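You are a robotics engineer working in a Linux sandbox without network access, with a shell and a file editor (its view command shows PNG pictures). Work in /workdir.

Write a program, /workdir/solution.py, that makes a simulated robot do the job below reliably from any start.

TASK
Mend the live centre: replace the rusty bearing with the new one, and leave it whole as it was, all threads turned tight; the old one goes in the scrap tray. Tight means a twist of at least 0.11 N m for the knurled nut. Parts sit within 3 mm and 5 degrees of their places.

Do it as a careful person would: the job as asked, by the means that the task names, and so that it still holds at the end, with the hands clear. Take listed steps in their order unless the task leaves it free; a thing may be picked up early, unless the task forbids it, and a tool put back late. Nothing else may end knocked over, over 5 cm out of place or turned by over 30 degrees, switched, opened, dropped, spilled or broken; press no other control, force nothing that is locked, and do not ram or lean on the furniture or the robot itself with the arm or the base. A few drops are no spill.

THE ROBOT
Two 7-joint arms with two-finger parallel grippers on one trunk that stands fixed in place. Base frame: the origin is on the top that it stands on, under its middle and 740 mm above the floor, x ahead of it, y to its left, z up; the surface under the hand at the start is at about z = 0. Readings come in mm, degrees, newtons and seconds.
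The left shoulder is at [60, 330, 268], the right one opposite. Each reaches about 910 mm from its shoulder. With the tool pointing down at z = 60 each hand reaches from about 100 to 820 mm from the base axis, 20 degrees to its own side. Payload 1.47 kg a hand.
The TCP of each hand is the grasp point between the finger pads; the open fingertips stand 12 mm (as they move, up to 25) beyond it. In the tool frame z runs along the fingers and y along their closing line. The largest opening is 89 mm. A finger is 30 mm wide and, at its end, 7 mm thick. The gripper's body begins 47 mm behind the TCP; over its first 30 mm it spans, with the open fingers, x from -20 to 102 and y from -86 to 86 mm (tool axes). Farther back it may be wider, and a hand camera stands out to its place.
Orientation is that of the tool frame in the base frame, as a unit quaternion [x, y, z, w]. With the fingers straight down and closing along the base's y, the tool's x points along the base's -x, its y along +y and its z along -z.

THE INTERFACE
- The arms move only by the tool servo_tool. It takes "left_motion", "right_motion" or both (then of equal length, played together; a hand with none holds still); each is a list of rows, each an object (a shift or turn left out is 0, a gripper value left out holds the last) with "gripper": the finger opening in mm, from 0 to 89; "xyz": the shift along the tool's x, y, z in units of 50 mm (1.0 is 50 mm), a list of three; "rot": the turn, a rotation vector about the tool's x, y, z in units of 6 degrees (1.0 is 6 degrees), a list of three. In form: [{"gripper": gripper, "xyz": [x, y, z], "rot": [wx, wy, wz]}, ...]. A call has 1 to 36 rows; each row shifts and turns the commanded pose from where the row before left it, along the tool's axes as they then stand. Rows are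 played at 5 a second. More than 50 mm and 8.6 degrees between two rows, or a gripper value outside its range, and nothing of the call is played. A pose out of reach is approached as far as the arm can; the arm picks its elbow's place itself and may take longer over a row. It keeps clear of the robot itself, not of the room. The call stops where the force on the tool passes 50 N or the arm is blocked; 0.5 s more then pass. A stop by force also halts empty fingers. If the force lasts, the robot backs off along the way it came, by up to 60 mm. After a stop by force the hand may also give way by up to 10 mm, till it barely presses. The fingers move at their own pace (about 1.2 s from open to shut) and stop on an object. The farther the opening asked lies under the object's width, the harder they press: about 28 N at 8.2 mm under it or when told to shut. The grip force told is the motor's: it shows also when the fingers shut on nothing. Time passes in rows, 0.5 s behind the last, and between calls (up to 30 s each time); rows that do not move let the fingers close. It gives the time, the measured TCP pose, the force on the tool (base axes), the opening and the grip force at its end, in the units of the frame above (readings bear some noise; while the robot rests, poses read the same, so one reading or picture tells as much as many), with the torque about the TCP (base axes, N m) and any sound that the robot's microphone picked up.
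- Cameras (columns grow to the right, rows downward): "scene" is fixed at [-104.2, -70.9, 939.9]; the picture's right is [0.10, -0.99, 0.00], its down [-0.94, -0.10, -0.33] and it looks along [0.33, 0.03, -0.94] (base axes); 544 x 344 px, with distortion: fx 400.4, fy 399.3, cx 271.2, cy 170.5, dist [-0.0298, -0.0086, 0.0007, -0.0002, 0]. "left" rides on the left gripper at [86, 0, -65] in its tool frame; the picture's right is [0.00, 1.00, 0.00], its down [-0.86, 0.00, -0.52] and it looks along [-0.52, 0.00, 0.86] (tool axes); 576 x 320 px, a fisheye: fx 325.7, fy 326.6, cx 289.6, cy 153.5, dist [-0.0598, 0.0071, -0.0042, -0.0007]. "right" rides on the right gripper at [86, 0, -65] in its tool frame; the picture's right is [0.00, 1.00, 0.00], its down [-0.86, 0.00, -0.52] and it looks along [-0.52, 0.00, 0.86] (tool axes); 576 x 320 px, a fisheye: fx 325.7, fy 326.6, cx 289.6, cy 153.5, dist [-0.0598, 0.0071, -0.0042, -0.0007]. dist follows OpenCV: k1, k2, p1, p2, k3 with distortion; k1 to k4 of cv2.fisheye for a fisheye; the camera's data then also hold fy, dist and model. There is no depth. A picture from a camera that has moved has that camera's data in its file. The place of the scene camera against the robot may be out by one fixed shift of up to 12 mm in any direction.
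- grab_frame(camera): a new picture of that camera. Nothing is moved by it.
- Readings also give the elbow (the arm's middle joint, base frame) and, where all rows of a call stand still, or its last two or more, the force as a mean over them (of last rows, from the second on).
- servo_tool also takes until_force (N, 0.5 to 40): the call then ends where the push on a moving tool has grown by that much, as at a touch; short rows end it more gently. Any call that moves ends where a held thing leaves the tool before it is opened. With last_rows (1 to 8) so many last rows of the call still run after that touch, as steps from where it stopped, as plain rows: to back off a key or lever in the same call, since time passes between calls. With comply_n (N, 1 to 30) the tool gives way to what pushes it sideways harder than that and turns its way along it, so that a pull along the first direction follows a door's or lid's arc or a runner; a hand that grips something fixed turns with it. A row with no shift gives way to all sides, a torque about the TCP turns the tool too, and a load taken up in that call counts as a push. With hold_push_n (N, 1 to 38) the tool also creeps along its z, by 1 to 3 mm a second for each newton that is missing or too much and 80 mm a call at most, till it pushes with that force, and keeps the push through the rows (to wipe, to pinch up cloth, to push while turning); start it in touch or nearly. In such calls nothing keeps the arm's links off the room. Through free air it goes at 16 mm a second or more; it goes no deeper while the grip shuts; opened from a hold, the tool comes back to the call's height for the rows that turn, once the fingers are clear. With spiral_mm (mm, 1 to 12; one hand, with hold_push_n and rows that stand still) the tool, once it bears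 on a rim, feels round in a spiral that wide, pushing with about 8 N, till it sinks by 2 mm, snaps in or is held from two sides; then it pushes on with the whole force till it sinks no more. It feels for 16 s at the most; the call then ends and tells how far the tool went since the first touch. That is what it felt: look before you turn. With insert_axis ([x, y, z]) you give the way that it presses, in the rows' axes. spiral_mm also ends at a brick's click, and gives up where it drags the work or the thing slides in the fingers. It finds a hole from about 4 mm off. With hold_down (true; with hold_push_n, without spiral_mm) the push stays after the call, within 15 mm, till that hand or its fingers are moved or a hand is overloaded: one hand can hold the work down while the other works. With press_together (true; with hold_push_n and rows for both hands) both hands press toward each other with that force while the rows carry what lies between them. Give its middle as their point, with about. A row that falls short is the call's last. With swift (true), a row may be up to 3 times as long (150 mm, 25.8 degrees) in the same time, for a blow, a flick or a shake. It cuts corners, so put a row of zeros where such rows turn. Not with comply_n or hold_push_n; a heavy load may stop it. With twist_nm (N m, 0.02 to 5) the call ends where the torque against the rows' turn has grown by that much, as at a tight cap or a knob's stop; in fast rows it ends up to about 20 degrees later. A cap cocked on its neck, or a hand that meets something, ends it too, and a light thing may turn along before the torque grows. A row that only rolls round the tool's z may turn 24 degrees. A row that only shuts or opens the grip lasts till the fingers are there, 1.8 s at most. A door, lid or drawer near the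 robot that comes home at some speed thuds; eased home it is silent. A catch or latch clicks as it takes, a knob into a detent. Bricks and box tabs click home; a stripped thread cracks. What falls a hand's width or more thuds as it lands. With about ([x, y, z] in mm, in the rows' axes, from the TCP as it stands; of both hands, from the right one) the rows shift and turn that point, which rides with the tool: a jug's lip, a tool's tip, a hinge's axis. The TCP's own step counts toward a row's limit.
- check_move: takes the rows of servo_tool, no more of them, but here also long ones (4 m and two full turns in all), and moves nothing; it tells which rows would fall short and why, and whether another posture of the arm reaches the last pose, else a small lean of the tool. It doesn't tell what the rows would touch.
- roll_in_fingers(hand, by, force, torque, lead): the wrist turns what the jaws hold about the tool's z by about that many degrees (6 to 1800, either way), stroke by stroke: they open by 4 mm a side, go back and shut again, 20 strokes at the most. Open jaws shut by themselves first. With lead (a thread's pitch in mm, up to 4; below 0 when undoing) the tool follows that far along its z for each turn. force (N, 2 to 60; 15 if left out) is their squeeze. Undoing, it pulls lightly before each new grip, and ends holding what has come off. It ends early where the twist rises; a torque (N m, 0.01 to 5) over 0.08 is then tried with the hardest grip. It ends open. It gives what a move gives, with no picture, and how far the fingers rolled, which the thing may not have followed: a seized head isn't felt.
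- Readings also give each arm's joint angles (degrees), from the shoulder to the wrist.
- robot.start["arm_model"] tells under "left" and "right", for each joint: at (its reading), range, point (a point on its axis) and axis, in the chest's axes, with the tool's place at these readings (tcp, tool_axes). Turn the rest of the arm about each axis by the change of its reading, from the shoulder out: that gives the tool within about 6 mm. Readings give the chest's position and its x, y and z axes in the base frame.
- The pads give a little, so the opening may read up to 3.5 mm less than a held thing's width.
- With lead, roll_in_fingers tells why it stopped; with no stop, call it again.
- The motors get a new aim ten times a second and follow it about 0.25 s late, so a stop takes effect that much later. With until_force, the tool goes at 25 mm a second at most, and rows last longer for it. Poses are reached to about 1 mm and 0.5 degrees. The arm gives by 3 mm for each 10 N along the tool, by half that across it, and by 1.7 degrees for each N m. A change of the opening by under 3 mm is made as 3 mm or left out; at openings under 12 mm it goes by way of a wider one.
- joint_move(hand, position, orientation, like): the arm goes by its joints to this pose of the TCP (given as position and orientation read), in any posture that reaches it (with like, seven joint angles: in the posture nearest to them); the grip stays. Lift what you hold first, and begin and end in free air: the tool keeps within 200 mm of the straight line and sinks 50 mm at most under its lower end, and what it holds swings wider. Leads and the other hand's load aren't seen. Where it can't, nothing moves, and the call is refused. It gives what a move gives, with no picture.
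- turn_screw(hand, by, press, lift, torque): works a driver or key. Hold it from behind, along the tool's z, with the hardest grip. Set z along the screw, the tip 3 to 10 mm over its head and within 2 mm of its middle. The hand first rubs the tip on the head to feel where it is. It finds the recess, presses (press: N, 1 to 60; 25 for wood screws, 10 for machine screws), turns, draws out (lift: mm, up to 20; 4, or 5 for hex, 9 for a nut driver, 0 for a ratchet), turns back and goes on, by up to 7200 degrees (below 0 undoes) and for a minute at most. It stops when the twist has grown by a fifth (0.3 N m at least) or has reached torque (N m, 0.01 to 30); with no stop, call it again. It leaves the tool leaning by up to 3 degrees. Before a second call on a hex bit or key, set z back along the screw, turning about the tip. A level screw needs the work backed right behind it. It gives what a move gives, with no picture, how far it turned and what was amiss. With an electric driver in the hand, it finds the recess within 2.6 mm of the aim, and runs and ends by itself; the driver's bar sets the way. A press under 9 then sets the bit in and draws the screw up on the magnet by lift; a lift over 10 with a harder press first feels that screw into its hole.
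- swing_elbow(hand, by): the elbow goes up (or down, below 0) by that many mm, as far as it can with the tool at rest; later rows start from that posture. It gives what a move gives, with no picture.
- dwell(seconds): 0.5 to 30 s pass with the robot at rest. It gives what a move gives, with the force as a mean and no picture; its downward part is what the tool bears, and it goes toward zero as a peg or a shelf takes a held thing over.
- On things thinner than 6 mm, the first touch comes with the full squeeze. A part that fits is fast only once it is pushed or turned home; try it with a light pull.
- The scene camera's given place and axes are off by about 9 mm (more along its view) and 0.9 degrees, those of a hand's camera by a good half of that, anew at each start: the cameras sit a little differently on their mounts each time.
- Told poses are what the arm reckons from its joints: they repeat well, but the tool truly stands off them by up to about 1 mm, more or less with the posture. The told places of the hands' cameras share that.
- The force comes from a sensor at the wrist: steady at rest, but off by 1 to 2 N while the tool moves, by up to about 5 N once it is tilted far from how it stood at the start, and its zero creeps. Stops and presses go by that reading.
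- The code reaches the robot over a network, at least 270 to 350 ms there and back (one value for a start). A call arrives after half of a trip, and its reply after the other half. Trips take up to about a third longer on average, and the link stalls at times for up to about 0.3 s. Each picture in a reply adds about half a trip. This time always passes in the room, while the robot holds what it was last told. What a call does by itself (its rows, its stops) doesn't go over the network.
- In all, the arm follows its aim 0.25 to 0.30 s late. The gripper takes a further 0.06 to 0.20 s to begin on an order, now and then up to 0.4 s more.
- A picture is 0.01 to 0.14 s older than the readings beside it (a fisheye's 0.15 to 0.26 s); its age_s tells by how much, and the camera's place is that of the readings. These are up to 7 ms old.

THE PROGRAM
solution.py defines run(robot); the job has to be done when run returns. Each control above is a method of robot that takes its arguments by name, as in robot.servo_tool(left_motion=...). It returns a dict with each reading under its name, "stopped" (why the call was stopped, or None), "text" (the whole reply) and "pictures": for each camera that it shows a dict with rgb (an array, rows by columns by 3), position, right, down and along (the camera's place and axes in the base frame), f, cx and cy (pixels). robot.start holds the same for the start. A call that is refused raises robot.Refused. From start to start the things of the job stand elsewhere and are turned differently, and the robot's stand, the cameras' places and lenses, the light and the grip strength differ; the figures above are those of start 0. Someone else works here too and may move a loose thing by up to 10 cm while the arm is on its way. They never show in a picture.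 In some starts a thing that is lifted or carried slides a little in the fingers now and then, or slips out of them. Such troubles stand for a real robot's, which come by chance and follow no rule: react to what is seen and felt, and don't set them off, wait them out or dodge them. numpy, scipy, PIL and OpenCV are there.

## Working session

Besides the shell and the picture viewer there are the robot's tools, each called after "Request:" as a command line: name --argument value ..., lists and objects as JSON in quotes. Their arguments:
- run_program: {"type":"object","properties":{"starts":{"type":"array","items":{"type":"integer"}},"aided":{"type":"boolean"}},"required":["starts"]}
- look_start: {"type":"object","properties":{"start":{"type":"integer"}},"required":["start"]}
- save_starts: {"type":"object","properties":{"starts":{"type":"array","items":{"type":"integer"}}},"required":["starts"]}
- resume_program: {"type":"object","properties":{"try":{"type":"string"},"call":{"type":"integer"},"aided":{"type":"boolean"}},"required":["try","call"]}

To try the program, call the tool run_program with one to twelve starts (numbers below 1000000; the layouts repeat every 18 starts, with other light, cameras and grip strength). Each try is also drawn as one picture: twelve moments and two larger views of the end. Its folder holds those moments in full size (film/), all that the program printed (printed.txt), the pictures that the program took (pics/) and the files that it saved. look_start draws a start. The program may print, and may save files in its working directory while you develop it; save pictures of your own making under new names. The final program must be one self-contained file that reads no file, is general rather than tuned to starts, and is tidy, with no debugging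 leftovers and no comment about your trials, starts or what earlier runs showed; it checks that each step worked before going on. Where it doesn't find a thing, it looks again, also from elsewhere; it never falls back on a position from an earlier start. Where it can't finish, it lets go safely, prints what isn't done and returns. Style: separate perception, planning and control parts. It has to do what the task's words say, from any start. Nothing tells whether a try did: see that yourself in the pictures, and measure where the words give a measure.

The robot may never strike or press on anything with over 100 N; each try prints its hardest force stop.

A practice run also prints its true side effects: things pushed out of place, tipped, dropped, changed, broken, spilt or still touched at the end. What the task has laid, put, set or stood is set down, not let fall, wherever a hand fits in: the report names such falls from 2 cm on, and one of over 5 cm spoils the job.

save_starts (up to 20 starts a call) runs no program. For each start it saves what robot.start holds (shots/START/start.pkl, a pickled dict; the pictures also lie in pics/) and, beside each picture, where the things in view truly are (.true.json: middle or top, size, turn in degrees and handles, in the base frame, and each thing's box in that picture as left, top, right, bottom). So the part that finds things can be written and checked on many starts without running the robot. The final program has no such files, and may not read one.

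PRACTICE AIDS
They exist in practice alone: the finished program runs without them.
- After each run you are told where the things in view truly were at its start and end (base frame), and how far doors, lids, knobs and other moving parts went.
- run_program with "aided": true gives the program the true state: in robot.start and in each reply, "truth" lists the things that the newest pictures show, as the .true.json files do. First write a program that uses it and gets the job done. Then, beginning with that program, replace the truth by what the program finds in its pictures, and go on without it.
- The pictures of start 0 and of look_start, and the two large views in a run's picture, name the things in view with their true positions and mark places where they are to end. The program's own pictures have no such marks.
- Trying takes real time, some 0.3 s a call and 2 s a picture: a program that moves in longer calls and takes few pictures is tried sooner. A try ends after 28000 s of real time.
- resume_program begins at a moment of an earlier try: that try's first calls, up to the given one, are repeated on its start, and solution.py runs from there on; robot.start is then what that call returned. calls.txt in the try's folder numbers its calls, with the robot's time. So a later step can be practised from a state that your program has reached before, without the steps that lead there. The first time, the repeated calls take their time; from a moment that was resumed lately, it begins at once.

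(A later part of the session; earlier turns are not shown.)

```bash
cd /workdir && cat src/b_perception.py | head -c 29000
```

```text
# ======================================================================================
# Perception: pictures of the hand cameras in, places of things out
# ======================================================================================

def ramp(value, zero, one):
    return np.clip((value - zero) / (one - zero), 0, 1)


class Camera:
    """What is learnt about one hand camera: the colour of the mat in it, and how it sits on its
    mount (a shift and a turn in its own axes)."""

    def __init__(self):
        self.mat_colour = np.array([-0.32, 0.01, 4.7])
        self.mount = np.zeros(6)

    @property
    def calibrated(self):
        return self.mount.any()


class View:
    """One fisheye picture with its colour classes and edges."""

    def __init__(self, picture, camera, tcp, axes, opening, hold=None):
        self.camera, self.tcp, self.axes = camera, tcp, axes
        self.told_place = np.array(picture['position'], float)
        self.told_axes = Rotation.from_matrix(np.array([picture[k] for k in ('right', 'down', 'along')]).T).as_matrix()
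        self.focal = np.array([picture['f'], picture['fy']])
        self.centre = np.array([picture['cx'], picture['cy']])
        self.distortion = np.array(picture['dist'], float)
        rgb = np.asarray(picture['rgb'], np.float32)
        logs = np.log(cv2.GaussianBlur(rgb, (0, 0), 0.8) + 4)
        self.lightness, self.colours = logs[..., 1].copy(), self._classify(logs)
        self.tones = cv2.GaussianBlur(np.sqrt(rgb / 255 + 0.01), (0, 0), 0.6)
        across, along = (cv2.Sobel(self.tones, cv2.CV_32F, *order) / 8 for order in ((1, 0), (0, 1)))
        tensor = np.dstack([(a * b).sum(-1) for a, b in ((across, across), (across, along), (along, along))])
        self.edge_tensor = cv2.GaussianBlur(tensor, (0, 0), 0.7)
        self.everywhere = np.pad(np.ones(np.subtract(rgb.shape[:2], 6), np.float32), 3)
        self.beyond_hand = self.everywhere * self._not_hand(opening, hold)

    def _classify(self, logs):
        """Colour classes from 0 to 1. The mat gives the white balance and the brightness."""
        tints = np.dstack([logs[..., 0] - logs[..., 1], logs[..., 2] - logs[..., 1], logs[..., 1]])
        teal = (np.abs(tints - self.camera.mat_colour) < (0.16, 0.16, 0.9)).all(-1)
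        if teal.mean() > 0.1:
            self.camera.mat_colour = np.median(tints[teal], 0)
        red, blue, light = np.moveaxis(tints - self.camera.mat_colour + (-0.32, 0.01, 0), -1, 0).astype(np.float32)
        neutral = ramp(red, -0.22, -0.14) * ramp(red, 0.3, 0.2) * ramp(np.abs(blue), 0.3, 0.2)
        return {
            'mat': ramp(np.abs(red + 0.32), 0.14, 0.1) * ramp(np.abs(blue - 0.01), 0.09, 0.06) * ramp(light, -1.2, -1),
            'red': ramp(red, 0.5, 0.7) * ramp(blue, -0.35, -0.2),
            'rust': ramp(red + 0.35 * blue, 0.1, 0.25) * ramp(blue, -0.2, -0.35),
            'brass': ramp(red + 0.35 * blue, 0.25, 0.1) * ramp(blue, -0.3, -0.5),
            'blue': ramp(blue, 0.15, 0.3) * ramp(red, 0.15, 0),
            'steel': neutral * ramp(light, -0.6, -0.3),
            'grey': neutral * ramp(light, 0.3, 0.1),
            'black': cv2.medianBlur(np.maximum(neutral * ramp(light, 0.15, 0), ramp(light, -1.1, -1.35) * ramp(red, 0.3, 0.2)), 5),
        }

    def _not_hand(self, opening, hold):
        """Zero where the fingers, or what they hold, hide the room."""
        tip, inner = finger_reach(opening) + 3, opening / 2 - 3
        bodies = [[(x, side * (inner + y), z) for x in (-19, 19) for y, z in ((0, tip), (14, tip), (0, -30), (45, -30))]
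                  for side in (-1, 1)]
        if hold:
            bodies.append(1.15 * hold.part.outline.points @ axes_along(hold.place.axis).T + hold.place.middle)
        mask = np.ones(self.tones.shape[:2], np.uint8)
        for body in bodies:
            pixels = self.project(np.array(body, float) @ self.axes.T + self.tcp)
            cv2.fillConvexPoly(mask, cv2.convexHull(np.round(pixels).astype(np.int32)), 0)
        return mask

    def pose(self, mount=None):
        mount = self.camera.mount if mount is None else mount
        return self.told_place + self.told_axes @ mount[:3], self.told_axes @ turn_matrix(mount[3:])

    @property
    def eye(self):
        return self.pose()[0]

    def project(self, points, mount=None):
        eye, axes = self.pose(mount)
        local = (points - eye) @ axes
        off_axis = np.hypot(local[..., 0], local[..., 1]) + 1e-9
        angle = np.minimum(np.arctan2(off_axis, local[..., 2]), 1.4)
        bent = angle * np.polyval([*self.distortion[::-1], 1], angle ** 2)
        return local[..., :2] * (bent / off_axis)[..., None] * self.focal + self.centre

    def on_level(self, pixels, height):
        """Where the rays through these pixels meet the level at this height."""
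        eye, axes = self.pose()
        bent = (pixels - self.centre) / self.focal
        size = angle = np.linalg.norm(bent, axis=-1, keepdims=True)
        for _ in range(6):
            angle = size / np.polyval([*self.distortion[::-1], 1], angle ** 2)
        rays = np.concatenate([unit(bent) * np.sin(angle), np.cos(angle)], -1) @ axes.T
        return eye + rays * (height - eye[2]) / np.minimum(rays[..., 2:], -1e-3)

    def pixels_per_mm(self, point):
        return self.focal[0] / np.linalg.norm(point - self.eye, axis=-1)

    @staticmethod
    def sample(image, pixels, interpolation=cv2.INTER_LINEAR):
        """The values of an image at an array of pixels of any shape; zero outside."""
        flat = pixels.reshape(-1, 2).astype(np.float32)
        block = np.pad(flat, ((0, 1024 - len(flat) % 1024), (0, 0))).reshape(-1, 1024, 2)
        values = cv2.remap(image, block, None, interpolation)
        return values.reshape(-1, *image.shape[2:])[:len(flat)].reshape(pixels.shape[:-1] + image.shape[2:])

    def trace(self, outline, shifts=np.zeros(3), held=False):
        """Pixels and pixel normals of an outline, which of its points are in view and which are sure."""
        points = outline.points + shifts[..., None, :]
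        pixels = self.project(points)
        tangents = unit(self.project(points + 0.1 * outline.tangents) - pixels)
        facing = np.einsum('...mk,mfk->...mf', unit(self.eye - points), outline.normals) > 0.12
        shown = self.sample(self.everywhere if held else self.beyond_hand, pixels) > 0.99
        return pixels, tangents[..., ::-1] * (1, -1), shown & facing.any(-1), shown & (facing & (outline.sure | held)).any(-1)

    def edge_strength(self, pixels, normals):
        """From 0 to 1: how clearly an edge with these normals runs through these pixels."""
        xx, xy, yy = np.moveaxis(self.sample(self.edge_tensor, pixels), -1, 0)
        across = xx * normals[..., 0] ** 2 + 2 * xy * normals[..., 0] * normals[..., 1] + yy * normals[..., 1] ** 2
        excess = np.maximum(np.sqrt(np.abs(across)) - np.sqrt(np.abs(xx + yy - across)), 0)
        return excess / (excess + 0.025)

    def nearest_edges(self, pixels, normals, span):
        """For each pixel the offset along its normal to the best edge within the span, and a weight."""
        offsets = np.arange(-span - 1, span + 1.01, 0.5)
        tones = self.sample(self.tones, pixels[:, None] + offsets[:, None] * normals[:, None], cv2.INTER_CUBIC)
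        slope, offsets = np.linalg.norm(tones[:, 2:] - tones[:, :-2], axis=-1), offsets[2:-2]
        before, middle, after = slope[:, :-2], slope[:, 1:-1], slope[:, 2:]
        peaks = middle * ((middle >= after) & (middle > before))
        best = np.arange(len(pixels)), np.argmax(peaks * np.exp(-1.1 * (offsets / span) ** 2), 1)
        bend = np.minimum(before[best] - 2 * middle[best] + after[best], -1e-9)
        return offsets[best[1]] + np.clip((before[best] - after[best]) / (4 * bend), -0.25, 0.25), ramp(peaks[best], 0.008, 0.03)


# ---- fitting outlines to edges --------------------------------------------------------

def grid(*ranges):
    """All combinations of the values in the ranges, one to a row."""
    return np.stack(np.meshgrid(*ranges, indexing='ij'), -1).reshape(-1, len(ranges)).astype(float)


def around(span, step):
    count = round(span / step)
    return np.arange(-count, count + 1) * step


def outline_scores(view, outline, shifts, held=False):
    """How well the outline lies on edges, for each of many shifts."""
    pixels, normals, shown, sure = view.trace(outline, shifts, held)
    weights = 0.25 * shown + 0.75 * sure
    return (weights * view.edge_strength(pixels, normals)).sum(-1) / (weights.sum(-1) + 4)


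def fit_edges(layout, start, expected, spread, spans=(3, 2, 1.5, 1.5), held=False):
    """Fit parameters so that outlines lie on the edges of pictures.

    layout(parameters) gives a list of (view, outline, mount or None); `expected` and `spread` are
    the prior. Returns the parameters and the share of the sure points that found an edge."""
    def misses(parameters):
        return np.concatenate([((view.project(outline.points, mount) - edge) * normal).sum(-1)
                               for (view, outline, mount), (edge, normal, _, _) in zip(layout(parameters), matches)])

    parameters, spread = np.array(start, float), np.array(spread, float)
    view, outline, _ = layout(parameters)[0]
    blur = 0.4 + 0.25 * view.pixels_per_mm(outline.points.mean(0))  # the rims are rounded
    for span in spans:
        matches = []
        for view, outline, mount in layout(parameters):
            _, normals, shown, sure = view.trace(outline, held=held)
            pixels = view.project(outline.points, mount)
            offsets, weights = view.nearest_edges(pixels, normals, max(span, 2.2 * blur))
            matches.append((pixels + offsets[:, None] * normals, normals, weights * (0.5 * shown + 0.5 * sure), sure))
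        weights, sure = (np.concatenate([match[k] for match in matches]) for k in (2, 3))
        miss = misses(parameters)
        slopes = np.stack([(misses(parameters + step) - miss) / 0.02 for step in 0.02 * np.eye(len(parameters))], 1)
        for scale in (span, span / 2, span / 4):
            trust = weights / (1 + (miss / max(scale, 0.7 * blur)) ** 2)
            step = np.linalg.solve(slopes.T @ (slopes * trust[:, None]) + np.diag(spread ** -2),
                                   (expected - parameters) / spread ** 2 - slopes.T @ (trust * miss))
            parameters, miss = parameters + step, miss + slopes @ step
    return parameters, float((weights * ramp(np.abs(miss), 2 * blur, blur))[sure].sum() / (sure.sum() + 2))


# ---- the stand and the stack on it ----------------------------------------------------

@dataclass(frozen=True)
class Stand:
    """The place of the spindle's axis and the turn of its plate."""
    middle: np.ndarray
    angle: float

    @property
    def plate(self):
        return Rectangle(self.middle, self.angle, PLATE_SIZE)

    def hides(self, stack, eye, points):
        """Whether the stand, or a part on it, lies between the eye and each point."""
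        heights = np.arange(PLATE_TOP + 0.5, 120, 1.0)
        radii = np.zeros_like(heights)
        for radius, bottom, top in STAND_SOLIDS:
            radii = np.maximum(radii, radius * ((heights > bottom) & (heights < top)))
        for part in stack:
            wall = np.array([corner[:2] for corner in part.profile if corner[0] > 0.5 * part.radius][::-1])
            own = heights - part.seat - part.height / 2
            radii = np.maximum(radii, np.interp(own, wall[:, 1], wall[:, 0]) * (np.abs(own) < part.height / 2))
        share = (heights - points[:, 2:]) / (eye[2] - points[:, 2:])
        rays = points[:, None] + share[..., None] * (eye - points)[:, None]
        return ((heights > points[:, 2:] + 0.4) & (level_distance(rays, self.middle) < radii - 0.3)).any(1)

    def outline(self, stack, eye):
        """What shows of the stand and its stack from this eye, about the foot of the spindle."""
        def disc(radius, top, count):
            return Outline.of_profile([(0, top, 'any'), (radius, top, None)], count)

        turn = turn_matrix(UP * self.angle)
        pieces = [disc(BOLT_RADIUS, BOLT_TOP, 12).moved(turn @ (x * BOLTS[0], y * BOLTS[1], 0))
                  for x in (-1, 1) for y in (-1, 1)]
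        pieces += [disc(radius, top, 24) for radius, _, top in STAND_SOLIDS[:2]]
        pieces += [part.outline.moved(part.seated(np.zeros(2)).middle) for part in stack]
        whole = Outline.join(pieces)
        return whole.only(~self.hides(stack, eye, whole.points + at_height(self.middle, 0)))


def align_stand(view, stand, stack, span):
    """Find the stand near the given one in one picture. Returns it with the quality of the fit;
    the height of its middle tells how far the picture's heights are out."""
    step = 1.6 / view.pixels_per_mm(at_height(stand.middle, 50))
    for shifts, turns in ((grid(around(span, step), around(span, step), around(0.6 * span, 14)), [0]),
                          (grid(*[around(2 * step, step)] * 2, around(span / 2, 2 * step)), around(min(span, 12), 1.5))):
        trials = [replace(stand, angle=stand.angle + turn) for turn in turns]
        scores = np.array([outline_scores(view, trial.outline(stack, view.eye), stand.middle + shifts) for trial in trials])
        turn, shift = np.unravel_index(np.argmax(scores), scores.shape)
        stand = Stand(stand.middle + shifts[shift], trials[turn].angle)
    outline, start = stand.outline(stack, view.eye), np.r_[stand.middle, 0]
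    found, quality = fit_edges(lambda p: [(view, outline.moved(p[:3], turn_matrix(UP * p[3])), None)],
                               start, start * (1, 1, 0, 1), (span, span, span / 2, span / 2))
    return Stand(found[:3], stand.angle + found[3]), quality


def calibrate(camera, sightings, stack):
    """Fit the camera's mount and the stand together, from (view, stand as that view shows it) pairs."""
    stand = Stand(at_height(np.mean([seen.middle for _, seen in sightings], 0), 0),
                  float(np.median([seen.angle for _, seen in sightings])))
    spread = np.array([4, 4, 8, 0.6, 0.6, 0.6, 20, 20, 5])
    expected = np.r_[np.zeros(6), stand.middle[:2], 0]
    outlines = [stand.outline(stack, view.eye) for view, _ in sightings]
    targets = [view.project(outline.moved(seen.middle, turn_matrix(UP * (seen.angle - stand.angle))).points)
               for (view, seen), outline in zip(sightings, outlines)]

    def layout(p):
        return [(view, outline.moved(at_height(p[6:], 0), turn_matrix(UP * p[8])), p[:6])
                for (view, _), outline in zip(sightings, outlines)]

    def misses(p):
        return np.concatenate([(view.project(outline.points, mount) - target).ravel() / 3
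                               for (view, outline, mount), target in zip(layout(p), targets)] + [(p - expected) / spread])

    rough = least_squares(misses, expected, loss='soft_l1').x
    found, quality = fit_edges(layout, rough, expected, spread)
    camera.mount = found[:6]
    return Stand(at_height(found[6:], 0), stand.angle + found[8]), quality


# ---- the bench from above -------------------------------------------------------------

class BenchMap:
    """A plan of the bench, gathered from pictures: where bare mat was seen, and how things look."""
    CELL, CORNER, SHAPE = 4.0, np.array([-300.0, -1100.0]), (320, 550)

    def __init__(self):
        self.cells = self.CORNER + self.CELL * grid(*map(np.arange, self.SHAPE)).reshape(*self.SHAPE, 2)
        self.mat = np.zeros(self.SHAPE, bool)

    def rectify(self, view, colour, height):
        """A colour class of a picture laid on the level at this height, and where it is known."""
        points = np.dstack([self.cells, np.full(self.SHAPE, height)])
        pixels = view.project(points)
        known = view.sample(view.beyond_hand, pixels) * (level_distance(points, view.eye) < 1.7 * view.eye[2])
        return view.sample(view.colours[colour], pixels) * known, known

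    def add(self, view):
        seen = (self.rectify(view, 'mat', 0)[0] > 0.5).astype(np.uint8)
        self.mat |= cv2.morphologyEx(seen, cv2.MORPH_OPEN, np.ones((3, 3), np.uint8)) > 0

    def lookup(self, layer, points):
        index = (np.asarray(points)[..., :2] - self.CORNER) / self.CELL
        return View.sample(layer.astype(np.float32, copy=False), index[..., ::-1])

    def find_rectangle(self, views, colour, height, size, near=None):
        """The best rectangle of this colour and size with mat around it, and a score up to 1."""
        def evidence(name, level):
            amount, known = np.sum([self.rectify(view, name, level) for view in views], 0)
            return amount / np.maximum(known, 1e-3), np.minimum(known, 1)

        (inside, known), (mat, _) = evidence(colour, height), evidence('mat', height / 2)
        filling, border = (known * (2 * inside - 1)).astype(np.float32), (known * (mat - inside)).astype(np.float32)
        allowed = True if near is None else level_distance(self.cells, near) < 260
        offsets = grid(*[around(112, self.CELL)] * 2).reshape(57, 57, 2)
        best = None, -1.0
        for angle in np.arange(0.0, 180, 5):
            distance = Rectangle(np.zeros(2), angle, size).distance(offsets)
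            core, band = distance < 0, (distance > 4) & (distance < 24)
            scores = allowed * (cv2.filter2D(filling, -1, core / core.sum()) + cv2.filter2D(border, -1, band / band.sum())) / 2
            cell = np.unravel_index(np.argmax(scores), self.SHAPE)
            if scores[cell] > best[1]:
                best = Rectangle(at_height(self.cells[cell], 0), angle, size), float(scores[cell])
        return best


class Scene:
    """What is known to stand where. `clutter` and `wall` are plans of the distance to each."""
    WALL_MARGIN = 45  # a wall may stand this far inside the rim of the mat as it is seen

    def __init__(self, bench, stand, tray, shoulders):
        self.bench, self.stand, self.tray = bench, stand, tray
        self.columns = [*shoulders, np.zeros(3)]
        self.stack = [RUSTY, SLEEVE, SEALED, CONE, NUT]
        self.loose = {}  # part -> its place on the bench
        known = (stand.plate.distance(bench.cells) < 25) | (tray.distance(bench.cells) < 25)
        for shoulder in shoulders:
            known |= level_distance(bench.cells, shoulder) < COLUMN_RADIUS + 25
        _, labels, stats, _ = cv2.connectedComponentsWithStats((bench.mat | known).astype(np.uint8))
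        free = labels == 1 + np.argmax(stats[1:, cv2.CC_STAT_AREA])
        _, labels, stats, _ = cv2.connectedComponentsWithStats((~free).astype(np.uint8))
        free |= (stats[:, cv2.CC_STAT_AREA] * bench.CELL ** 2 < 1500)[labels]
        self.clutter = cv2.distanceTransform(free.astype(np.uint8), cv2.DIST_L2, 5) * bench.CELL - bench.CELL
        airy = free | np.any([level_distance(bench.cells, column) < 200 for column in self.columns], 0)
        airy = cv2.fillConvexPoly(np.zeros(bench.SHAPE, np.uint8), cv2.convexHull(cv2.findNonZero(airy.astype(np.uint8))), 1)
        self.wall = cv2.distanceTransform(airy, cv2.DIST_L2, 5) * bench.CELL - self.WALL_MARGIN

    def to_clutter(self, points):
        return self.bench.lookup(self.clutter, points)

    def to_wall(self, points):
        return self.bench.lookup(self.wall, points)

    def may_lie(self, part, points, floor):
        """Whether the part could lie at each point, on the floor of this height: mat, tray or plate."""
        to_plate, to_tray = self.stand.plate.distance(points), self.tray.distance(points)
        on_floor = {0: (to_plate > -8) & (to_tray > 0) & (self.to_clutter(points) > 0),
                    TRAY_FLOOR: to_tray < 0,
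                    PLATE_TOP: to_plate < 4}[floor]
        taken = [(self.stand.middle, FLANGE_RADIUS + 3), *((column, 60) for column in self.columns[:2]),
                 *((place.middle, other.radius + 3) for other, place in self.loose.items() if other is not part)]
        return on_floor & np.all([level_distance(points, middle) > radius for middle, radius in taken], 0)


# ---- loose parts ----------------------------------------------------------------------

UPRIGHT_SPREAD, TUMBLED_SPREAD = (5, 5, 0.5, 0.1, 0.1, 0.1), (5, 5, 2, 15, 15, 15)


def colour_scores(view, part, middles, axes):
    """How much of the part's skin shows the part's colour, for each of many middles."""
    points = middles[..., None, :] + part.skin @ axes.T
    pixels = view.project(points)
    facing = (unit(view.eye - points) * (part.skin_normals @ axes.T)).sum(-1)
    weights = ramp(facing, 0.15, 0.4) * view.sample(view.beyond_hand, pixels)
    return (weights * view.sample(view.colours[part.colour], pixels)).sum(-1) / (weights.sum(-1) + 0.5)


def surround_scores(view, part, middles, axes, scene):
    """How much bare floor shows round the part, for each of many middles; what is hidden counts half.
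    On the dark plate, anything of another colour or lighter than the part's rim passes for floor."""
    pixels = view.project(middles[..., None, :] + part.outline.points[::2] @ axes.T)
    outward = direction(np.arange(18) * 20.0)[:, :2]
    rim = np.take_along_axis(pixels, np.argmax(pixels @ outward.T, -2)[..., None], -2)
    step = outward * (2.5 + 3 * view.pixels_per_mm(middles))[..., None, None]
    ring, on_plate = rim + step, view.on_level(rim + step, PLATE_TOP)
    lighter = ramp(view.sample(view.lightness, ring) - view.sample(view.lightness, rim - 0.3 * step), 0.05, 0.25)
    floor = np.where(scene.stand.plate.distance(on_plate) < 3, np.maximum(1 - view.sample(view.colours[part.colour], ring), lighter),
                     np.maximum(view.sample(view.colours['mat'], ring), view.sample(view.colours['red'], ring)))
    covered = (scene.to_clutter(view.on_level(ring, 0)) < 4) | (level_distance(on_plate, scene.stand.middle) < FLANGE_RADIUS + 3)
    shown = view.sample(view.beyond_hand, ring)
    return (shown * np.maximum(floor, 0.5 * covered) + 0.5 * (1 - shown)).mean(-1)


def rough_places(view, part, trials, count, held=False, scene=None):
    """The best few of many trial places, given as (middles, axis) pairs, no two of them alike."""
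    ranked = []
    for middles, axis in trials:
        axes = axes_along(axis)
        scores = np.ones(len(middles)) if held else colour_scores(view, part, middles, axes)
        keep = np.argsort(-scores)[:min(4000, (scores > 0.3).sum())]
        if len(keep):
            middles, scores = middles[keep], scores[keep]
            scores *= outline_scores(view, part.outline.moved(np.zeros(3), axes), middles, held)
            if scene:
                scores *= surround_scores(view, part, middles, axes, scene) ** 2
            ranked += [(scores[i], Place(middles[i], axis)) for i in np.argsort(-scores)[:200]]
    chosen = []
    for _, place in sorted(ranked, key=lambda entry: -entry[0]):
        if all(np.linalg.norm(place.middle - other.middle) > 4 or place.axis @ other.axis < 0.9 for other in chosen):
            chosen.append(place)
            if len(chosen) == count:
                break
    return chosen


def fit_place(views, part, start, spread, stand, expected=None, frame=np.eye(3), held=False):
    """Fit a part's place to the edges in the pictures. `spread` is how far it may be from the expected
    place: along the axes of `frame`, then about them. Returns the place and its share of edges found."""
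    expected = expected or start
    base = axes_along(start.axis)
    outlines = [part.outline.only(~stand.hides([], view.eye, part.outline.moved(start.middle, base).points)) for view in views]

    def placed(p):
        return start.middle + frame @ p[:3], turn_matrix(frame @ p[3:]) @ base

    prior = np.r_[(expected.middle - start.middle) @ frame, np.degrees(np.cross(start.axis, expected.axis)) @ frame]
    found, edges = fit_edges(lambda p: [(view, outline.moved(*placed(p)), None) for view, outline in zip(views, outlines)],
                             np.zeros(6), prior, spread, held=held)
    middle, axes = placed(found)
    return Place(middle, axes[:, 2]), edges


def fit_lying(views, part, start, spread, scene):
    """Fit a loose part. The quality, up to 1, asks for its colour, its edges and bare floor round it."""
    place, edges = fit_place(views, part, start, spread, scene.stand)
    axes = axes_along(place.axis)
    points = part.outline.moved(place.middle, axes).points
    if (level_distance(points, scene.stand.middle) < np.where(points[:, 2] < 12.5, FLANGE_RADIUS, COLLAR_RADIUS) - 2.5).any():
        return place, 0.0
    colour = np.mean([colour_scores(view, part, place.middle, axes) for view in views])
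    surround = np.mean([surround_scores(view, part, place.middle, axes, scene) for view in views])
    return place, float(ramp(colour, 0.25, 0.65) * (ramp(edges, 0.1, 0.9) + ramp(surround, 0.55, 0.97)) / 2)


def best_of(fits):
    return max(fits, key=lambda fit: fit[1], default=(None, 0.0))


def resting_axes(part):
    """The ways a part can lie other than upright: leaning on something, on its side or upside down."""
    tilts = (25, 55, 90) if part.symmetric else (20, 90, 120)
    axes = [math.cos(math.radians(tilt)) * UP + math.sin(math.radians(tilt)) * direction(angle)
            for tilt in tilts for angle in np.arange(0.0, 180 if tilt == 90 and part.symmetric else 360, 30 if tilt < 40 else 18)]
    return axes + ([] if part.symmetric else [-UP])


def find_lying(view, part, scene, axes=(UP,), near=np.zeros(2), within=math.inf, apart_from=()):
    """Look in one picture for a loose part that lies with one of these axes, near a point and apart from others."""
    colour = cv2.blur(view.colours[part.colour] * view.beyond_hand, (3, 3))
    reach = 2 * round(part.radius * view.pixels_per_mm(at_height(view.tcp, 0))) + 1
    rows, columns = np.nonzero(cv2.dilate(colour, np.ones((reach, reach), np.uint8))[::2, ::2] > 0.5)
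    trials = []
    for floor in (0, TRAY_FLOOR, PLATE_TOP) if len(rows) else ():
        pixels = 2.0 * np.c_[columns, rows]
        points = view.on_level(pixels, floor + part.height / 2)
        keep = (scene.may_lie(part, points, floor) & (level_distance(points, near) < within)
                & (level_distance(points, view.eye) < 1.8 * view.eye[2]))
        for point in apart_from:
            keep &= level_distance(points, point) > 25
        pixels = pixels[keep][~scene.stand.hides(scene.stack, view.eye, points[keep])]
        trials += [(view.on_level(pixels, floor + part.depth(axis)), axis) for axis in axes if len(pixels)]
    spread, count = (UPRIGHT_SPREAD, 3) if len(axes) == 1 else (TUMBLED_SPREAD, 8)
    return best_of(fit_lying([view], part, place, spread, scene) for place in rough_places(view, part, trials, count, scene=scene))


def find_on_shaft(view, part, stand):
    """Look for a part anywhere along the spindle, or else hanging askew on its thin end."""
    def best(trials, spread):
        fits = [fit_place([view], part, place, spread, stand) for place in rough_places(view, part, trials, 3)]
        return best_of((place, edges * float(ramp(colour_scores(view, part, place.middle, axes_along(place.axis)), 0.15, 0.5)))
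                       for place, edges in fits)

    foot = at_height(stand.middle, part.height / 2)
    place, quality = best([(foot + grid(around(1, 1), around(1, 1), np.arange(part.seat, TIP_TOP + 1, 0.8)), UP)], (0.3, 0.3, 3, 1, 1, 0.1))
    if quality < 0.6 and part is not NUT:
        middles = foot + grid(around(3, 1), around(3, 1), np.arange(SHOULDER_TOP - 7, SHOULDER_TOP + 3, 1.2))
        askew, askew_quality = best([(middles, unit(UP + 0.25 * side)) for side in direction(np.arange(0.0, 360, 45))], (1, 1, 2, 6, 6, 0.1))
        if askew_quality > max(quality + 0.2, 0.5):
            return askew, askew_quality
    return place, quality


def sight_in_hand(view, hold, stand, shifts, turns, spread):
    """The best fit of the held part, in the tool frame, among shifts and turns from where it was last seen."""
    last = hold.sight or hold.place
    expected = Place(view.tcp + view.axes @ last.middle, view.axes @ last.axis)
    trials = [(expected.middle + shifts @ view.axes.T, turn_matrix(view.axes[:, 1] * turn) @ expected.axis) for turn in turns]
    fits = [fit_place([view], hold.part, start, spread, stand, expected, view.axes, held=True)
            for start in [expected] + rough_places(view, hold.part, trials, 2, held=True)]
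    place, quality = fits[0] if fits[0][1] > best_of(fits)[1] - 0.05 else best_of(fits)
    return Place((place.middle - view.tcp) @ view.axes, place.axis @ view.axes), quality


def learn_hold(view, hold, stand):
    """Note how a part that has just been grasped looks, while it still rests where it lay."""
    sight, quality = sight_in_hand(view, hold, stand, grid(around(2.5, 0.5), around(1.5, 0.5), [0]), [0], (2, 1, 0.02, 0.02, 1, 0.02))
    return replace(hold, sight=sight), quality


def find_in_hand(view, hold, stand):
    """Measure how far the held part has slid, or turned about the closing line, since it was last seen."""
    slides, turns = np.arange(-4, 16, 0.
```

```bash
cd /workdir && tail -n 16 src/b_perception.py; cat dev/hooks.py; cat dev/drop.py; cat dev/lg.sh; cat dev/off.py; ls runs | tail -8
```

```text
    sight, quality = sight_in_hand(view, hold, stand, grid(around(2.5, 0.5), around(1.5, 0.5), [0]), [0], (2, 1, 0.02, 0.02, 1, 0.02))
    return replace(hold, sight=sight), quality


def find_in_hand(view, hold, stand):
    """Measure how far the held part has slid, or turned about the closing line, since it was last seen."""
    slides, turns = np.arange(-4, 16, 0.7), around(21, 7)
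    sight, quality = sight_in_hand(view, hold, stand, grid([0], [0], slides), turns, (0.02, 0.3, 3, 0.02, 1, 0.02))
    other, other_quality = sight_in_hand(view, hold, stand, grid(around(8, 0.8), [0], slides), turns, (3, 0.3, 3, 0.02, 5, 0.02))
    if other_quality > quality + 0.2:
        sight, quality = other, other_quality
    last = hold.sight or hold.place
    shift, turn = (sight.middle - last.middle) * (1, 0, 1), np.degrees(np.cross(last.axis, sight.axis)) * (0, 1, 0)
    if np.linalg.norm(shift) < 0.8 and abs(turn[1]) < 3:
        return hold, quality
    return Hold(hold.part, Place(hold.place.middle + shift, turn_matrix(turn * (abs(turn[1]) >= 3)) @ hold.place.axis), sight), quality


# ---------------------------------------------------------------- practice hooks
import pickle, time, traceback, os
np.set_printoptions(suppress=True, linewidth=220, precision=1)
_log=open('log.txt','w'); _T={'t':0,'n':0,'truth':{},'calls':0}
_print=print
def L(*a):
    _log.write(f"[{_T['t']:.0f} c{_T['calls']}] "+' '.join(str(x) for x in a)+'\n'); _log.flush()
def print(*a):
    _print(f"[{_T['t']:.0f} c{_T['calls']}]",*a); L('!!',*a)
def fmt(x):
    if isinstance(x,Place): return f"P{x.middle}t{x.tilt:.0f}@{bearing_of(x.axis):.0f}"
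    if isinstance(x,Pose): return f"{x.tcp}h{wrap(x.heading):.0f}l{x.lean:.0f}"
    if isinstance(x,Hold): return f"H{x.place.middle}u{x.upright_lean:.1f}"+(f"s{x.sight.middle}u{Hold(x.part,x.sight).upright_lean:.1f}" if x.sight else '')
    if isinstance(x,(Stand,Rectangle)): return f"{x.middle}a{x.angle:.1f}"
    if isinstance(x,(Part,Arm)): return x.name
    if isinstance(x,View): return f"v{x.n}"
    if isinstance(x,(float,np.floating)): return f"{x:.2f}"
    if isinstance(x,(tuple,list)): return '('+' '.join(fmt(y) for y in x[:3])+')'
    if isinstance(x,(np.ndarray,int,bool,str,np.bool_)) or x is None: return str(x)
    return '.'
class Spy:
    def __init__(s,r): s.r=r; s.start=r.start; s.Refused=r.Refused; s.last=r.start
    def __getattr__(s,k):
        def f(**a):
            _T['calls']+=1
            rep=getattr(s.r,k)(**a)
            if 'left_position' in rep: s.last=rep; _T['t']=rep['t']
            tr=rep.get('truth')
            if tr and k=='grab_frame':
                for t in (tr['things'] if isinstance(tr,dict) else tr): _T['truth'][t['name']]=t
            if k=='grab_frame':
                _T['n']+=1; p=dict(rep['pictures'][a['camera']]); _T['pend']={'pic':p,'truth':tr,'last':{k:v for k,v in s.last.items() if k not in('pictures','arm_model','truth','text')}}
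            elif k=='check_move':
                if any('short' in x for x in rep): L('   check:',rep['text'].split('\n')[0][:200])
            else:
                h=a.get('hand') or [x for x in a if x.endswith('_motion')][0][:-7]
                R=Rotation.from_quat(rep[h+'_orientation']).as_matrix()
                L('    ',k[:5],h[0],len(a.get(h+'_motion',[])),{x:v for x,v in a.items() if x in('until_force','twist_nm')} or '',np.array(rep[h+'_position']),f"h{bearing_of(R[:,0]):.0f} l{np.degrees(np.arcsin(R[2,0])):.1f} F",np.array(rep[h+'_contact_force']),'Tz',rep[h+'_ft_torque'][2],'op',rep[h+'_opening'],'q',np.round(rep[h+'_joint angles']).astype(int),(rep['stopped'] or '')[:50],[l for l in rep['text'].split('\n') if not l.startswith(('t:','left','right','chest','stopped','truth'))] or '')
            return rep
        return f
_look=Arm.look
def look(s):
    v=_look(s); v.n=_T['n']; d=_T['pend']; d['mount']=s.camera.mount.copy(); d['mat']=s.camera.mat_colour.copy(); d['hand']=s.name; d['t']=_T['t']; d['call']=_T['calls']
    d['hold']=s.hold and (s.hold.part.name,s.hold.place.middle,s.hold.place.axis); d['sight']=s.hold and s.hold.sight and (s.hold.sight.middle,s.hold.sight.axis)
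    pl=_T['job'].plan
    if pl: d['stand']=(pl.stand.middle,pl.stand.angle); d['stack']=[p.name for p in pl.stack]; d['tray']=(pl.tray.middle,pl.tray.angle)
    d['pic']['rgb']=None; pickle.dump(d,open(f'v{v.n:03d}.pkl','wb')); return v
Arm.look=look
def _wrap(owner,name,enter=False):
    g=globals(); f=getattr(owner,name) if owner else g[name]
    def w(*a,**k):
        args=a[1:] if owner else a
        if enter: L('>',name,*[fmt(x) for x in args])
        t=time.process_time(); r=f(*a,**k)
        if not enter:
            part=next((x.part if isinstance(x,Hold) else x for x in args if isinstance(x,(Part,Hold))),None); tr=part and _T['truth'].get(part.name)
            L('  =',name,*[fmt(x) for x in args if isinstance(x,(View,Part,str))],'->',fmt(r),(f"TRUE{tr['centre']}t{tr['tilt']}"+(f"inhand{(np.array(tr['centre'])-args[0].tcp)@args[0].axes}" if name in('find_in_hand','learn_hold') else '')) if tr else '',f'{time.process_time()-t:.1f}s')
        return r
    setattr(owner,name,w) if owner else g.__setitem__(name,w)
for n in('align_stand','calibrate','find_lying','find_on_shaft','find_in_hand','learn_hold'): _wrap(None,n)
_wrap(BenchMap,'find_rectangle')
for n in('inspect','study_stand','nut_window','nut_is_caught','tighten','nut_rise'): _wrap(Job,n)
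for n in('attempt','find','pick','take','set_down','lay_aside','lift_off','line_up','thread_on','unscrew','run_down','find_tray','withdraw'): _wrap(Job,n,True)
def run(robot):
    job=_T['job']=Job(Spy(robot))
    try: job.run()
    except Exception: _print(traceback.format_exc()[-1500:]); L(traceback.format_exc())
    L('END mount',[a.camera.mount for a in job.arms],'cpu',time.process_time())

# ---- recovery practice: let go of a carried part on purpose
import random
_R={'left':3,'rng':None}
_follow=Arm.follow
def follow(s,legs):
    job=_T['job']
    if _R['rng'] is None: _R['rng']=random.Random(int(1000*abs(np.array(s.robot.start['pictures']['scene']['position'])).sum())+int(s.robot.start['pictures']['left']['rgb'].sum())+SEED)
    r=_R['rng']; poses=[p for leg in legs for p in leg]
    if s.hold and _R['left'] and len(poses)>5 and job.plan and min(level_distance(p.tcp,job.plan.stand.middle) for p in (s.aimed,poses[-1]))<12 and r.random()<P_DROP:
        _R['left']-=1; want=r.uniform(*ZONE); part=s.hold.part
        rows=s._rows(poses,20); tcp,axes=s._aim; d=[]
        for row in rows:
            tcp=tcp+axes@(50*np.array(row['xyz'])); axes=axes@turn_matrix(6*np.array(row['rot'])); d.append(level_distance(tcp,job.plan.stand.middle))
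        k=int(np.argmin(np.abs(np.array(d)-want)))
        if k>30: s.play(rows[:k-10]); rows=rows[k-10:]; d=d[k-10:]; k=10
        rows=rows[:k+3]; rows[k]=dict(rows[k],gripper=float(part.width+12)); hold=s.hold
        s.hold=None; s.play(rows+[{}]); s.hold=hold
        _R['last']=part.name; print('DROP',part.name,f'at {d[k]:.0f} mm', 'leaving' if d[0]<d[-1] else 'coming')
        raise Slipped('DROPPED')
    return _follow(s,legs)
Arm.follow=follow
_find=Job.find
def find(s,part):
    try: _find(s,part)
    finally:
        t=_T['truth'].get(part.name); pl=s.plan.loose.get(part)
        print('  found',fmt(pl) if pl else 'on shaft' if part in s.plan.stack else 'nothing','true',t and t['centre'],t and t['tilt'],t and f"d{level_distance(t['centre'],s.plan.stand.middle):.0f}")
Job.find=find
_attempt=Job.attempt
def attempt(s,name,step,tries=6):
    def st():
        if any(t['centre'][2]<-100 for n,t in _T['truth'].items() if n in('knurled nut','steel cone','brass sleeve','sealed bearing','new bearing','rusty bearing')): raise GiveUp('ON THE FLOOR')
        return step()
    return _attempt(s,name,st,tries)
Job.attempt=attempt
_pr=print
def print(*a):
    if 'DROPPED' in str(a[0]): return
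    _pr(*[str(x).split('Not done')[0].replace('Trying to ','') for x in a])
SEED,P_DROP,ZONE=2,0.3,(10,110)
#!/bin/bash
# lg.sh run from_call to_call [grep]
awk -v a=$2 -v b=$3 '{match($0,/ c[0-9]+\]/); c=substr($0,RSTART+2,RLENGTH-3)+0; if(c>=a&&c<=b)print}' /workdir/runs/$1*/log.txt | grep -E "${4:-.}" | sed -E 's/ q \[[^]]*\]//; s/^\[[0-9]+ //; s/ +/ /g; s/\[ /[/g; s/until_force/uf/; s/stopped in row ([0-9]+) \([a-z ]*\): the/STOP\1/; s/ [0-9.]+s$//; s/servo //' | cut -c1-${W:-170}
import pickle,glob,time,sys,os,json
import numpy as np
for f in ('a_model','b_perception'): exec(compile(open(f'/workdir/src/{f}.py').read(),f,'exec'))
np.set_printoptions(suppress=True,linewidth=220,precision=2)
def load(f,cam,hand=None,hold=None):
    d=pickle.load(open(f if f.endswith('.pkl') else f+'.pkl','rb')); l=d['last']
    if hand is None: hand=min(('left','right'),key=lambda h:np.linalg.norm(np.array(l[h+'_position'])-d['pic']['position']))
    if isinstance(cam,dict): cam=cam[hand]
    v=View(d['pic'],cam,np.array(l[hand+'_position']),Rotation.from_quat(l[hand+'_orientation']).as_matrix(),l[hand+'_opening'],hold)
    v.rgb=d['pic']['rgb']; v.hand=hand; v.name=os.path.basename(f); v.opening=l[hand+'_opening']
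    t=d.get('truth') or []; v.truth={x['name']:x for x in (t['things'] if isinstance(t,dict) else t)}
    return v
def draw(v,outlines,sc=2,held=False,crop=None):
    im=cv2.resize(v.rgb[:,:,::-1],None,fx=sc,fy=sc,interpolation=cv2.INTER_CUBIC)
    for o in outlines:
        px,n,sh,su=v.trace(o,held=held)
        for u,a,b in zip(px,sh,su):
            if a: cv2.circle(im,tuple(np.round(u*sc+(sc-1)/2).astype(int)),1,(0,0,255) if b else (0,255,255),-1)
    if crop is not None:
        c=np.round(v.project(np.array(crop[0]))*sc).astype(int); h=crop[1]
        im=np.pad(im,((h,h),(h,h),(0,0))); c=np.clip(c,0,[576*sc,320*sc]); im=im[c[1]:c[1]+2*h,c[0]:c[0]+2*h].copy()
    cv2.putText(im,v.name[-24:],(4,14),0,.45,(0,255,255),1)
    return im
def sheet(ims,cols,name='/workdir/pics/m.png'):
    ims=list(ims)
    while len(ims)%cols: ims.append(ims[0]*0)
    cv2.imwrite(name,np.vstack([np.hstack(ims[i:i+cols]) for i in range(0,len(ims),cols)]))
def pout(part,pl): return part.outline.moved(pl.middle,axes_along(pl.axis))
PARTS={p.name:p for p in (NEW,RUSTY,SLEEVE,SEALED,CONE,NUT)}
def lv(run,n):
    """view n of a hooked run"""
    run=run if '/' in run else glob.glob(f'/workdir/runs/{run}*')[0]
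    d=pickle.load(open(f'{run}/v{n:03d}.pkl','rb')); l=d['last']; hand=d['hand']
    fs=sorted((f for f in glob.glob(f'{run}/pics/*.json') if not os.path.basename(f).startswith('000_') and 'true' not in f),key=lambda f:int(os.path.basename(f).split('_')[0]))[n-1:]
    assert np.allclose(json.load(open(fs[0]))['position'],d['pic']['position'],atol=.11),fs[0]
    d['pic']['rgb']=cv2.imread(fs[0][:-5]+'.png')[:,:,::-1].copy()
    cam=Camera(); cam.mount=d['mount']
    if 'mat' in d: cam.mat_colour=d['mat']
    elif n>12: cam.mat_colour=lv(run,8 if hand=='right' else 3).camera.mat_colour
    hold=d['hold'] and Hold(PARTS[d['hold'][0]],Place(d['hold'][1],d['hold'][2]),d.get('sight') and Place(*d['sight']))
    v=View(d['pic'],cam,np.array(l[hand+'_position']),Rotation.from_quat(l[hand+'_orientation']).as_matrix(),l[hand+'_opening'],hold)
    v.rgb=d['pic']['rgb']; v.hand=hand; v.name=f'{os.path.basename(run)} v{n}'; v.opening=l[hand+'_opening']; v.hold=hold; v.d=d; v.n=n
    t=d.get('truth') or []; v.truth={x['name']:x for x in (t['things'] if isinstance(t,dict) else t)}
    if 'stand' in d: v.stand=Stand(*d['stand']); v.stack=[PARTS[n] for n in d['stack']]
    return v
def nviews(run):
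    run=run if '/' in run else glob.glob(f'/workdir/runs/{run}*')[0]
    return sorted(int(os.path.basename(f)[1:4]) for f in glob.glob(run+'/v???.pkl'))
exec(compile(open('/workdir/src/c_planning.py').read(),'c','exec'))
def plan_of(run):
    run=run if '/' in run else glob.glob(f'/workdir/runs/{run}*')[0]
    st=pickle.load(open(f"/workdir/shots/{int(run.split('start')[-1])%18}/start.pkl",'rb'))
    b=BenchMap()
    for n in range(1,11): b.add(lv(run,n))
    ns=nviews(run); v=lv(run,min(ns[-1],20))
    return Planner(b,v.stand,Rectangle(*v.d['tray'],TRAY_SIZE),[Linkage(st,h).shoulder for h in('left','right')])
023_start21
023_start25
024_start10
024_start11
024_start14
024_start2
024_start3
024_start6
```

```bash
cd /workdir && ls runs/024_start14* | head; awk '/^c2[3-6][0-9]/' runs/024_start14*/log.txt | cut -c1-260 | head -50
```

```text
calls.txt
film
film.png
log.txt
pics
printed.txt
solution.py
v001.pkl
v002.pkl
v003.pkl
```

```bash
cd /workdir && awk '{match($0,/ c[0-9]+\]/); c=substr($0,RSTART+2,RLENGTH-3)+0; if(c>=215&&c<=262)print}' runs/024_start14/log.txt | sed -E 's/ +/ /g' | cut -c1-230 | head -60
```

```text
[560 c215] servo r 2 [330.6 218.9 27.9] h80 l50.2 F [-0.7 -0.5 -0.2] Tz -0.06 op 40.0 q [ 2 63 56 109 -148 13 88] 
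[561 c216] servo r 4 [330.4 218.5 83.5] h80 l50.2 F [-0.3 -0.2 -0.2] Tz -0.02 op 40.0 q [ 2 53 57 111 -138 8 86] 
[561 c217] = find_lying v44 brass sleeve -> (P[333.3 230.3 6.9]t0@-1 1.00) TRUE[333.0, 231.0, 7.0]t180 0.0s
[561 c217] > attempt lay the rusty bearing in the scrap tray . 6
[561 c217] > lift_off rusty bearing
[563 c218] servo r 2 [330.4 218.5 83.3] h80 l50.2 F [-0.1 -0.2 0. ] Tz 0.01 op 48.0 q [ 2 53 57 111 -138 8 86] 
[568 c220] servo r 19 [225.7 90.5 154.6] h69 l-0.3 F [-0.2 0.4 0. ] Tz 0.01 op 48.0 q [ 101 39 -52 91 -148 -67 154] 
[568 c221] = find_on_shaft v45 rusty bearing -> (P[225.5 90.5 58.4]t0@-50 0.77) TRUE[225.0, 90.0, 56.0]t0 0.0s
[570 c222] servo r 3 [225.6 90.1 154.1] h69 l-0.3 F [-0.5 0.3 -0.2] Tz 0.01 op 48.0 q [ 101 39 -52 91 -148 -67 154] 
[572 c223] servo r 3 [225.4 89.3 153.5] h69 l0.3 F [-0.7 0.9 -0.1] Tz 0.0 op 48.0 q [ 102 38 -52 92 -148 -66 154] 
[577 c224] servo r 22 {'until_force': 6} [225.6 89.2 76. ] h69 l0.3 F [-0.3 0.5 0.2] Tz 0.0 op 48.0 q [ 99 43 -48 97 -143 -57 150] 
[579 c225] servo r 3 [225.2 89.4 76.2] h69 l0.3 F [-1.9 1.1 0.3] Tz 0.0 op 31.7 q [ 99 43 -48 97 -143 -57 150] 
[579 c226] = learn_hold v46 -> (H[ 0. 0. 20.5]u0.0s[-0.1 0.2 20.5]u-0.9 0.79) TRUE[225.0, 90.0, 56.0]t0inhand[ 0.4 -0.4 20.2] 0.0s
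[584 c227] servo r 20 {'until_force': 14} [225. 89.5 146. ] h69 l0.3 F [-0.6 0.7 -0.3] Tz 0.01 op 31.7 q [ 102 39 -53 92 -147 -65 153] 
[584 c227] > find_tray right
[590 c229] servo r 19 [147.9 -67.8 168. ] h80 l0.0 F [-0.4 0.2 -0.6] Tz 0.01 op 31.7 q [ 160 29 -107 134 -147 -60 132] 
[590 c230] = find_rectangle red -> ([152. -68. 0.]a60.0 0.69) 0.7s
[596 c232] servo r 19 [151.2 -68.1 90. ] h120 l-0.1 F [-0.4 0.3 -0.2] Tz 0.01 op 31.7 q [ 144 30 -90 140 -138 -48 84] 
[596 c233] = find_rectangle red -> ([160. -60. 0.]a55.0 0.51) 0.7s
[596 c233] > set_down right [152. -68. 30.5]h120l0
[596 c234] = find_in_hand v49 -> (H[ 0. 0. 20.5]u0.0s[-0.1 0.2 20.5]u-0.9 0.86) TRUE[151.0, -68.0, 70.0]t0inhand[ 0.2 -0.1 20. ] 0.2s
[601 c235] servo r 12 {'until_force': 5} [151.2 -67.8 40.8] h120 l0.0 F [-0.4 0.7 -0.1] Tz 0.01 op 31.7 q [ 132 31 -76 143 -131 -41 76] 
[604 c236] servo r 18 {'until_force': 3.0} [151.7 -68.2 30.3] h120 l0.0 F [-0.5 0.4 0.6] Tz 0.0 op 31.7 q [ 130 31 -73 143 -129 -39 74] stopped in row 13 (right hand): the force on the t 
[606 c237] servo r 2 [151.7 -68.2 30.3] h120 l0.0 F [-0.5 0.7 0.3] Tz 0.01 op 47.7 q [ 130 31 -73 143 -129 -39 74] 
[608 c238] servo r 4 [150.9 -67.8 82.8] h120 l0.0 F [-0.2 0.9 0.5] Tz 0.01 op 47.7 q [ 143 30 -88 140 -138 -47 83] 
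[608 c239] = find_lying v50 rusty bearing -> (P[150.7 -67.9 10. ]t0@109 0.96) TRUE[151.0, -68.0, 10.0]t0 0.0s
[608 c239] > attempt fit the new bearing . 6
[608 c239] > line_up new bearing
[608 c239] > pick new bearing right
[613 c241] servo r 18 [101.3 160.5 88.2] h160 l10.0 F [-0.4 0.9 -0.1] Tz 0.02 op 47.7 q [ 110 51 -53 88 -126 -68 64] 
[613 c242] = find_lying v51 new bearing -> (P[104. 161.4 5.9]t0@118 0.97) TRUE[104.0, 162.0, 6.0]t0 0.1s
[613 c242] > take right new bearing [103.1 161.7 28.7]h160l10
[615 c243] servo r 3 [103.9 161.7 58.3] h160 l10.0 F [-0.5 0.8 0.3] Tz 0.02 op 47.7 q [ 109 53 -51 88 -124 -65 62] 
[616 c244] servo r 3 [103.1 162.4 58.4] h160 l10.0 F [-0.3 1.1 0.2] Tz 0.02 op 47.7 q [ 109 53 -51 88 -124 -65 62] 
[618 c245] servo r 3 [103.7 161.8 58.5] h160 l10.0 F [-0.5 1.1 0.5] Tz 0.03 op 47.7 q [ 109 53 -51 88 -124 -65 62] 
[622 c246] servo r 14 {'until_force': 5} [103.2 161.4 28.4] h160 l10.0 F [-0.5 0.9 0.2] Tz 0.02 op 47.7 q [ 108 56 -48 89 -122 -62 60] 
[624 c247] servo r 3 [103.1 161.5 28.6] h160 l10.0 F [-0.2 1.2 0.5] Tz 0.03 op 31.4 q [ 108 56 -49 89 -122 -62 60] 
[624 c248] = learn_hold v52 -> (H[-4.6 0. 22. ]u10.0s[-5.3 -0.6 22. ]u9.0 0.78) TRUE[104.0, 161.0, 6.0]t0inhand[-4.9 -0.2 22.1] 0.0s
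[628 c249] servo r 17 {'until_force': 20} [102.4 162. 88.4] h160 l10.0 F [-0.5 0.8 -0.3] Tz 0.02 op 31.4 q [ 110 51 -52 87 -127 -68 64] 
[630 c250] servo r 3 [102.4 161.9 88.4] h160 l10.0 F [-0.6 0.7 -0.4] Tz 0.02 op 31.4 q [ 110 51 -52 87 -127 -68 64] 
[630 c251] = find_in_hand v53 -> (H[-4.6 0. 22. ]u10.0s[-5.3 -0.6 22. ]u9.0 0.69) TRUE[103.0, 161.0, 66.0]t0inhand[-4.8 -0.7 21.9] 0.1s
[630 c251] > lay_aside right
[630 c252] check: right hand would fall short: row 13, 14, 15 (row 13: joint 6 at its end (1 is at the shoulder); short by 9.0 mm and 0.0 degrees; another posture of the arm reaches the last pose)
[630 c253] check: right hand would fall short: row 13, 14, 15 (row 13: joint 6 at its end (1 is at the shoulder); short by 14.0 mm and 1.0 degrees; another posture of the arm reaches the last pose)
[630 c254] check: right hand would fall short: row 13, 14, 15 (row 13: joint 6 at its end (1 is at the shoulder); short by 8.0 mm and 0.0 degrees; another posture of the arm reaches the last pose)
[636 c256] servo r 16 [248.4 221.8 87.7] h130 l9.9 F [-0.7 0.8 -0.3] Tz 0.01 op 31.4 q [ 83 71 -56 44 -118 -81 95] 
[636 c256] > set_down right [248.9 222.2 28.5]h130l10
[636 c257] = find_in_hand v54 -> (H[-4.6 0. 22. ]u10.0s[-5.3 -0.6 22. ]u9.0 0.72) TRUE[249.0, 221.0, 65.0]t0inhand[-4.9 0. 22.2] 0.2s
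[640 c258] servo r 12 {'until_force': 5} [248.6 222.2 39.1] h130 l9.9 F [-0.6 0.9 -0.1] Tz 0.02 op 31.4 q [ 83 74 -54 47 -116 -76 93] 
[644 c259] servo r 18 {'until_force': 3.0} [248.8 222.5 28.7] h130 l9.9 F [-0.8 1.2 0.6] Tz 0.02 op 31.4 q [ 83 75 -54 48 -116 -75 93] stopped in row 14 (right hand): the force on the t 
[645 c260] servo r 2 [248.8 222.5 28.7] h130 l9.9 F [-0.3 0.7 0.5] Tz 0.01 op 47.7 q [ 83 75 -54 48 -116 -75 93] 
[647 c261] servo r 4 [248.8 222.1 82.9] h130 l10.0 F [-0.6 0.8 -0.2] Tz 0.01 op 47.7 q [ 83 71 -56 46 -118 -80 94] 
[647 c262] = find_lying v55 new bearing -> (P[249.8 221.1 5.9]t0@152 0.99) TRUE[249.0, 221.0, 6.0]t0 0.1s
[647 c262] > pick new bearing right
```

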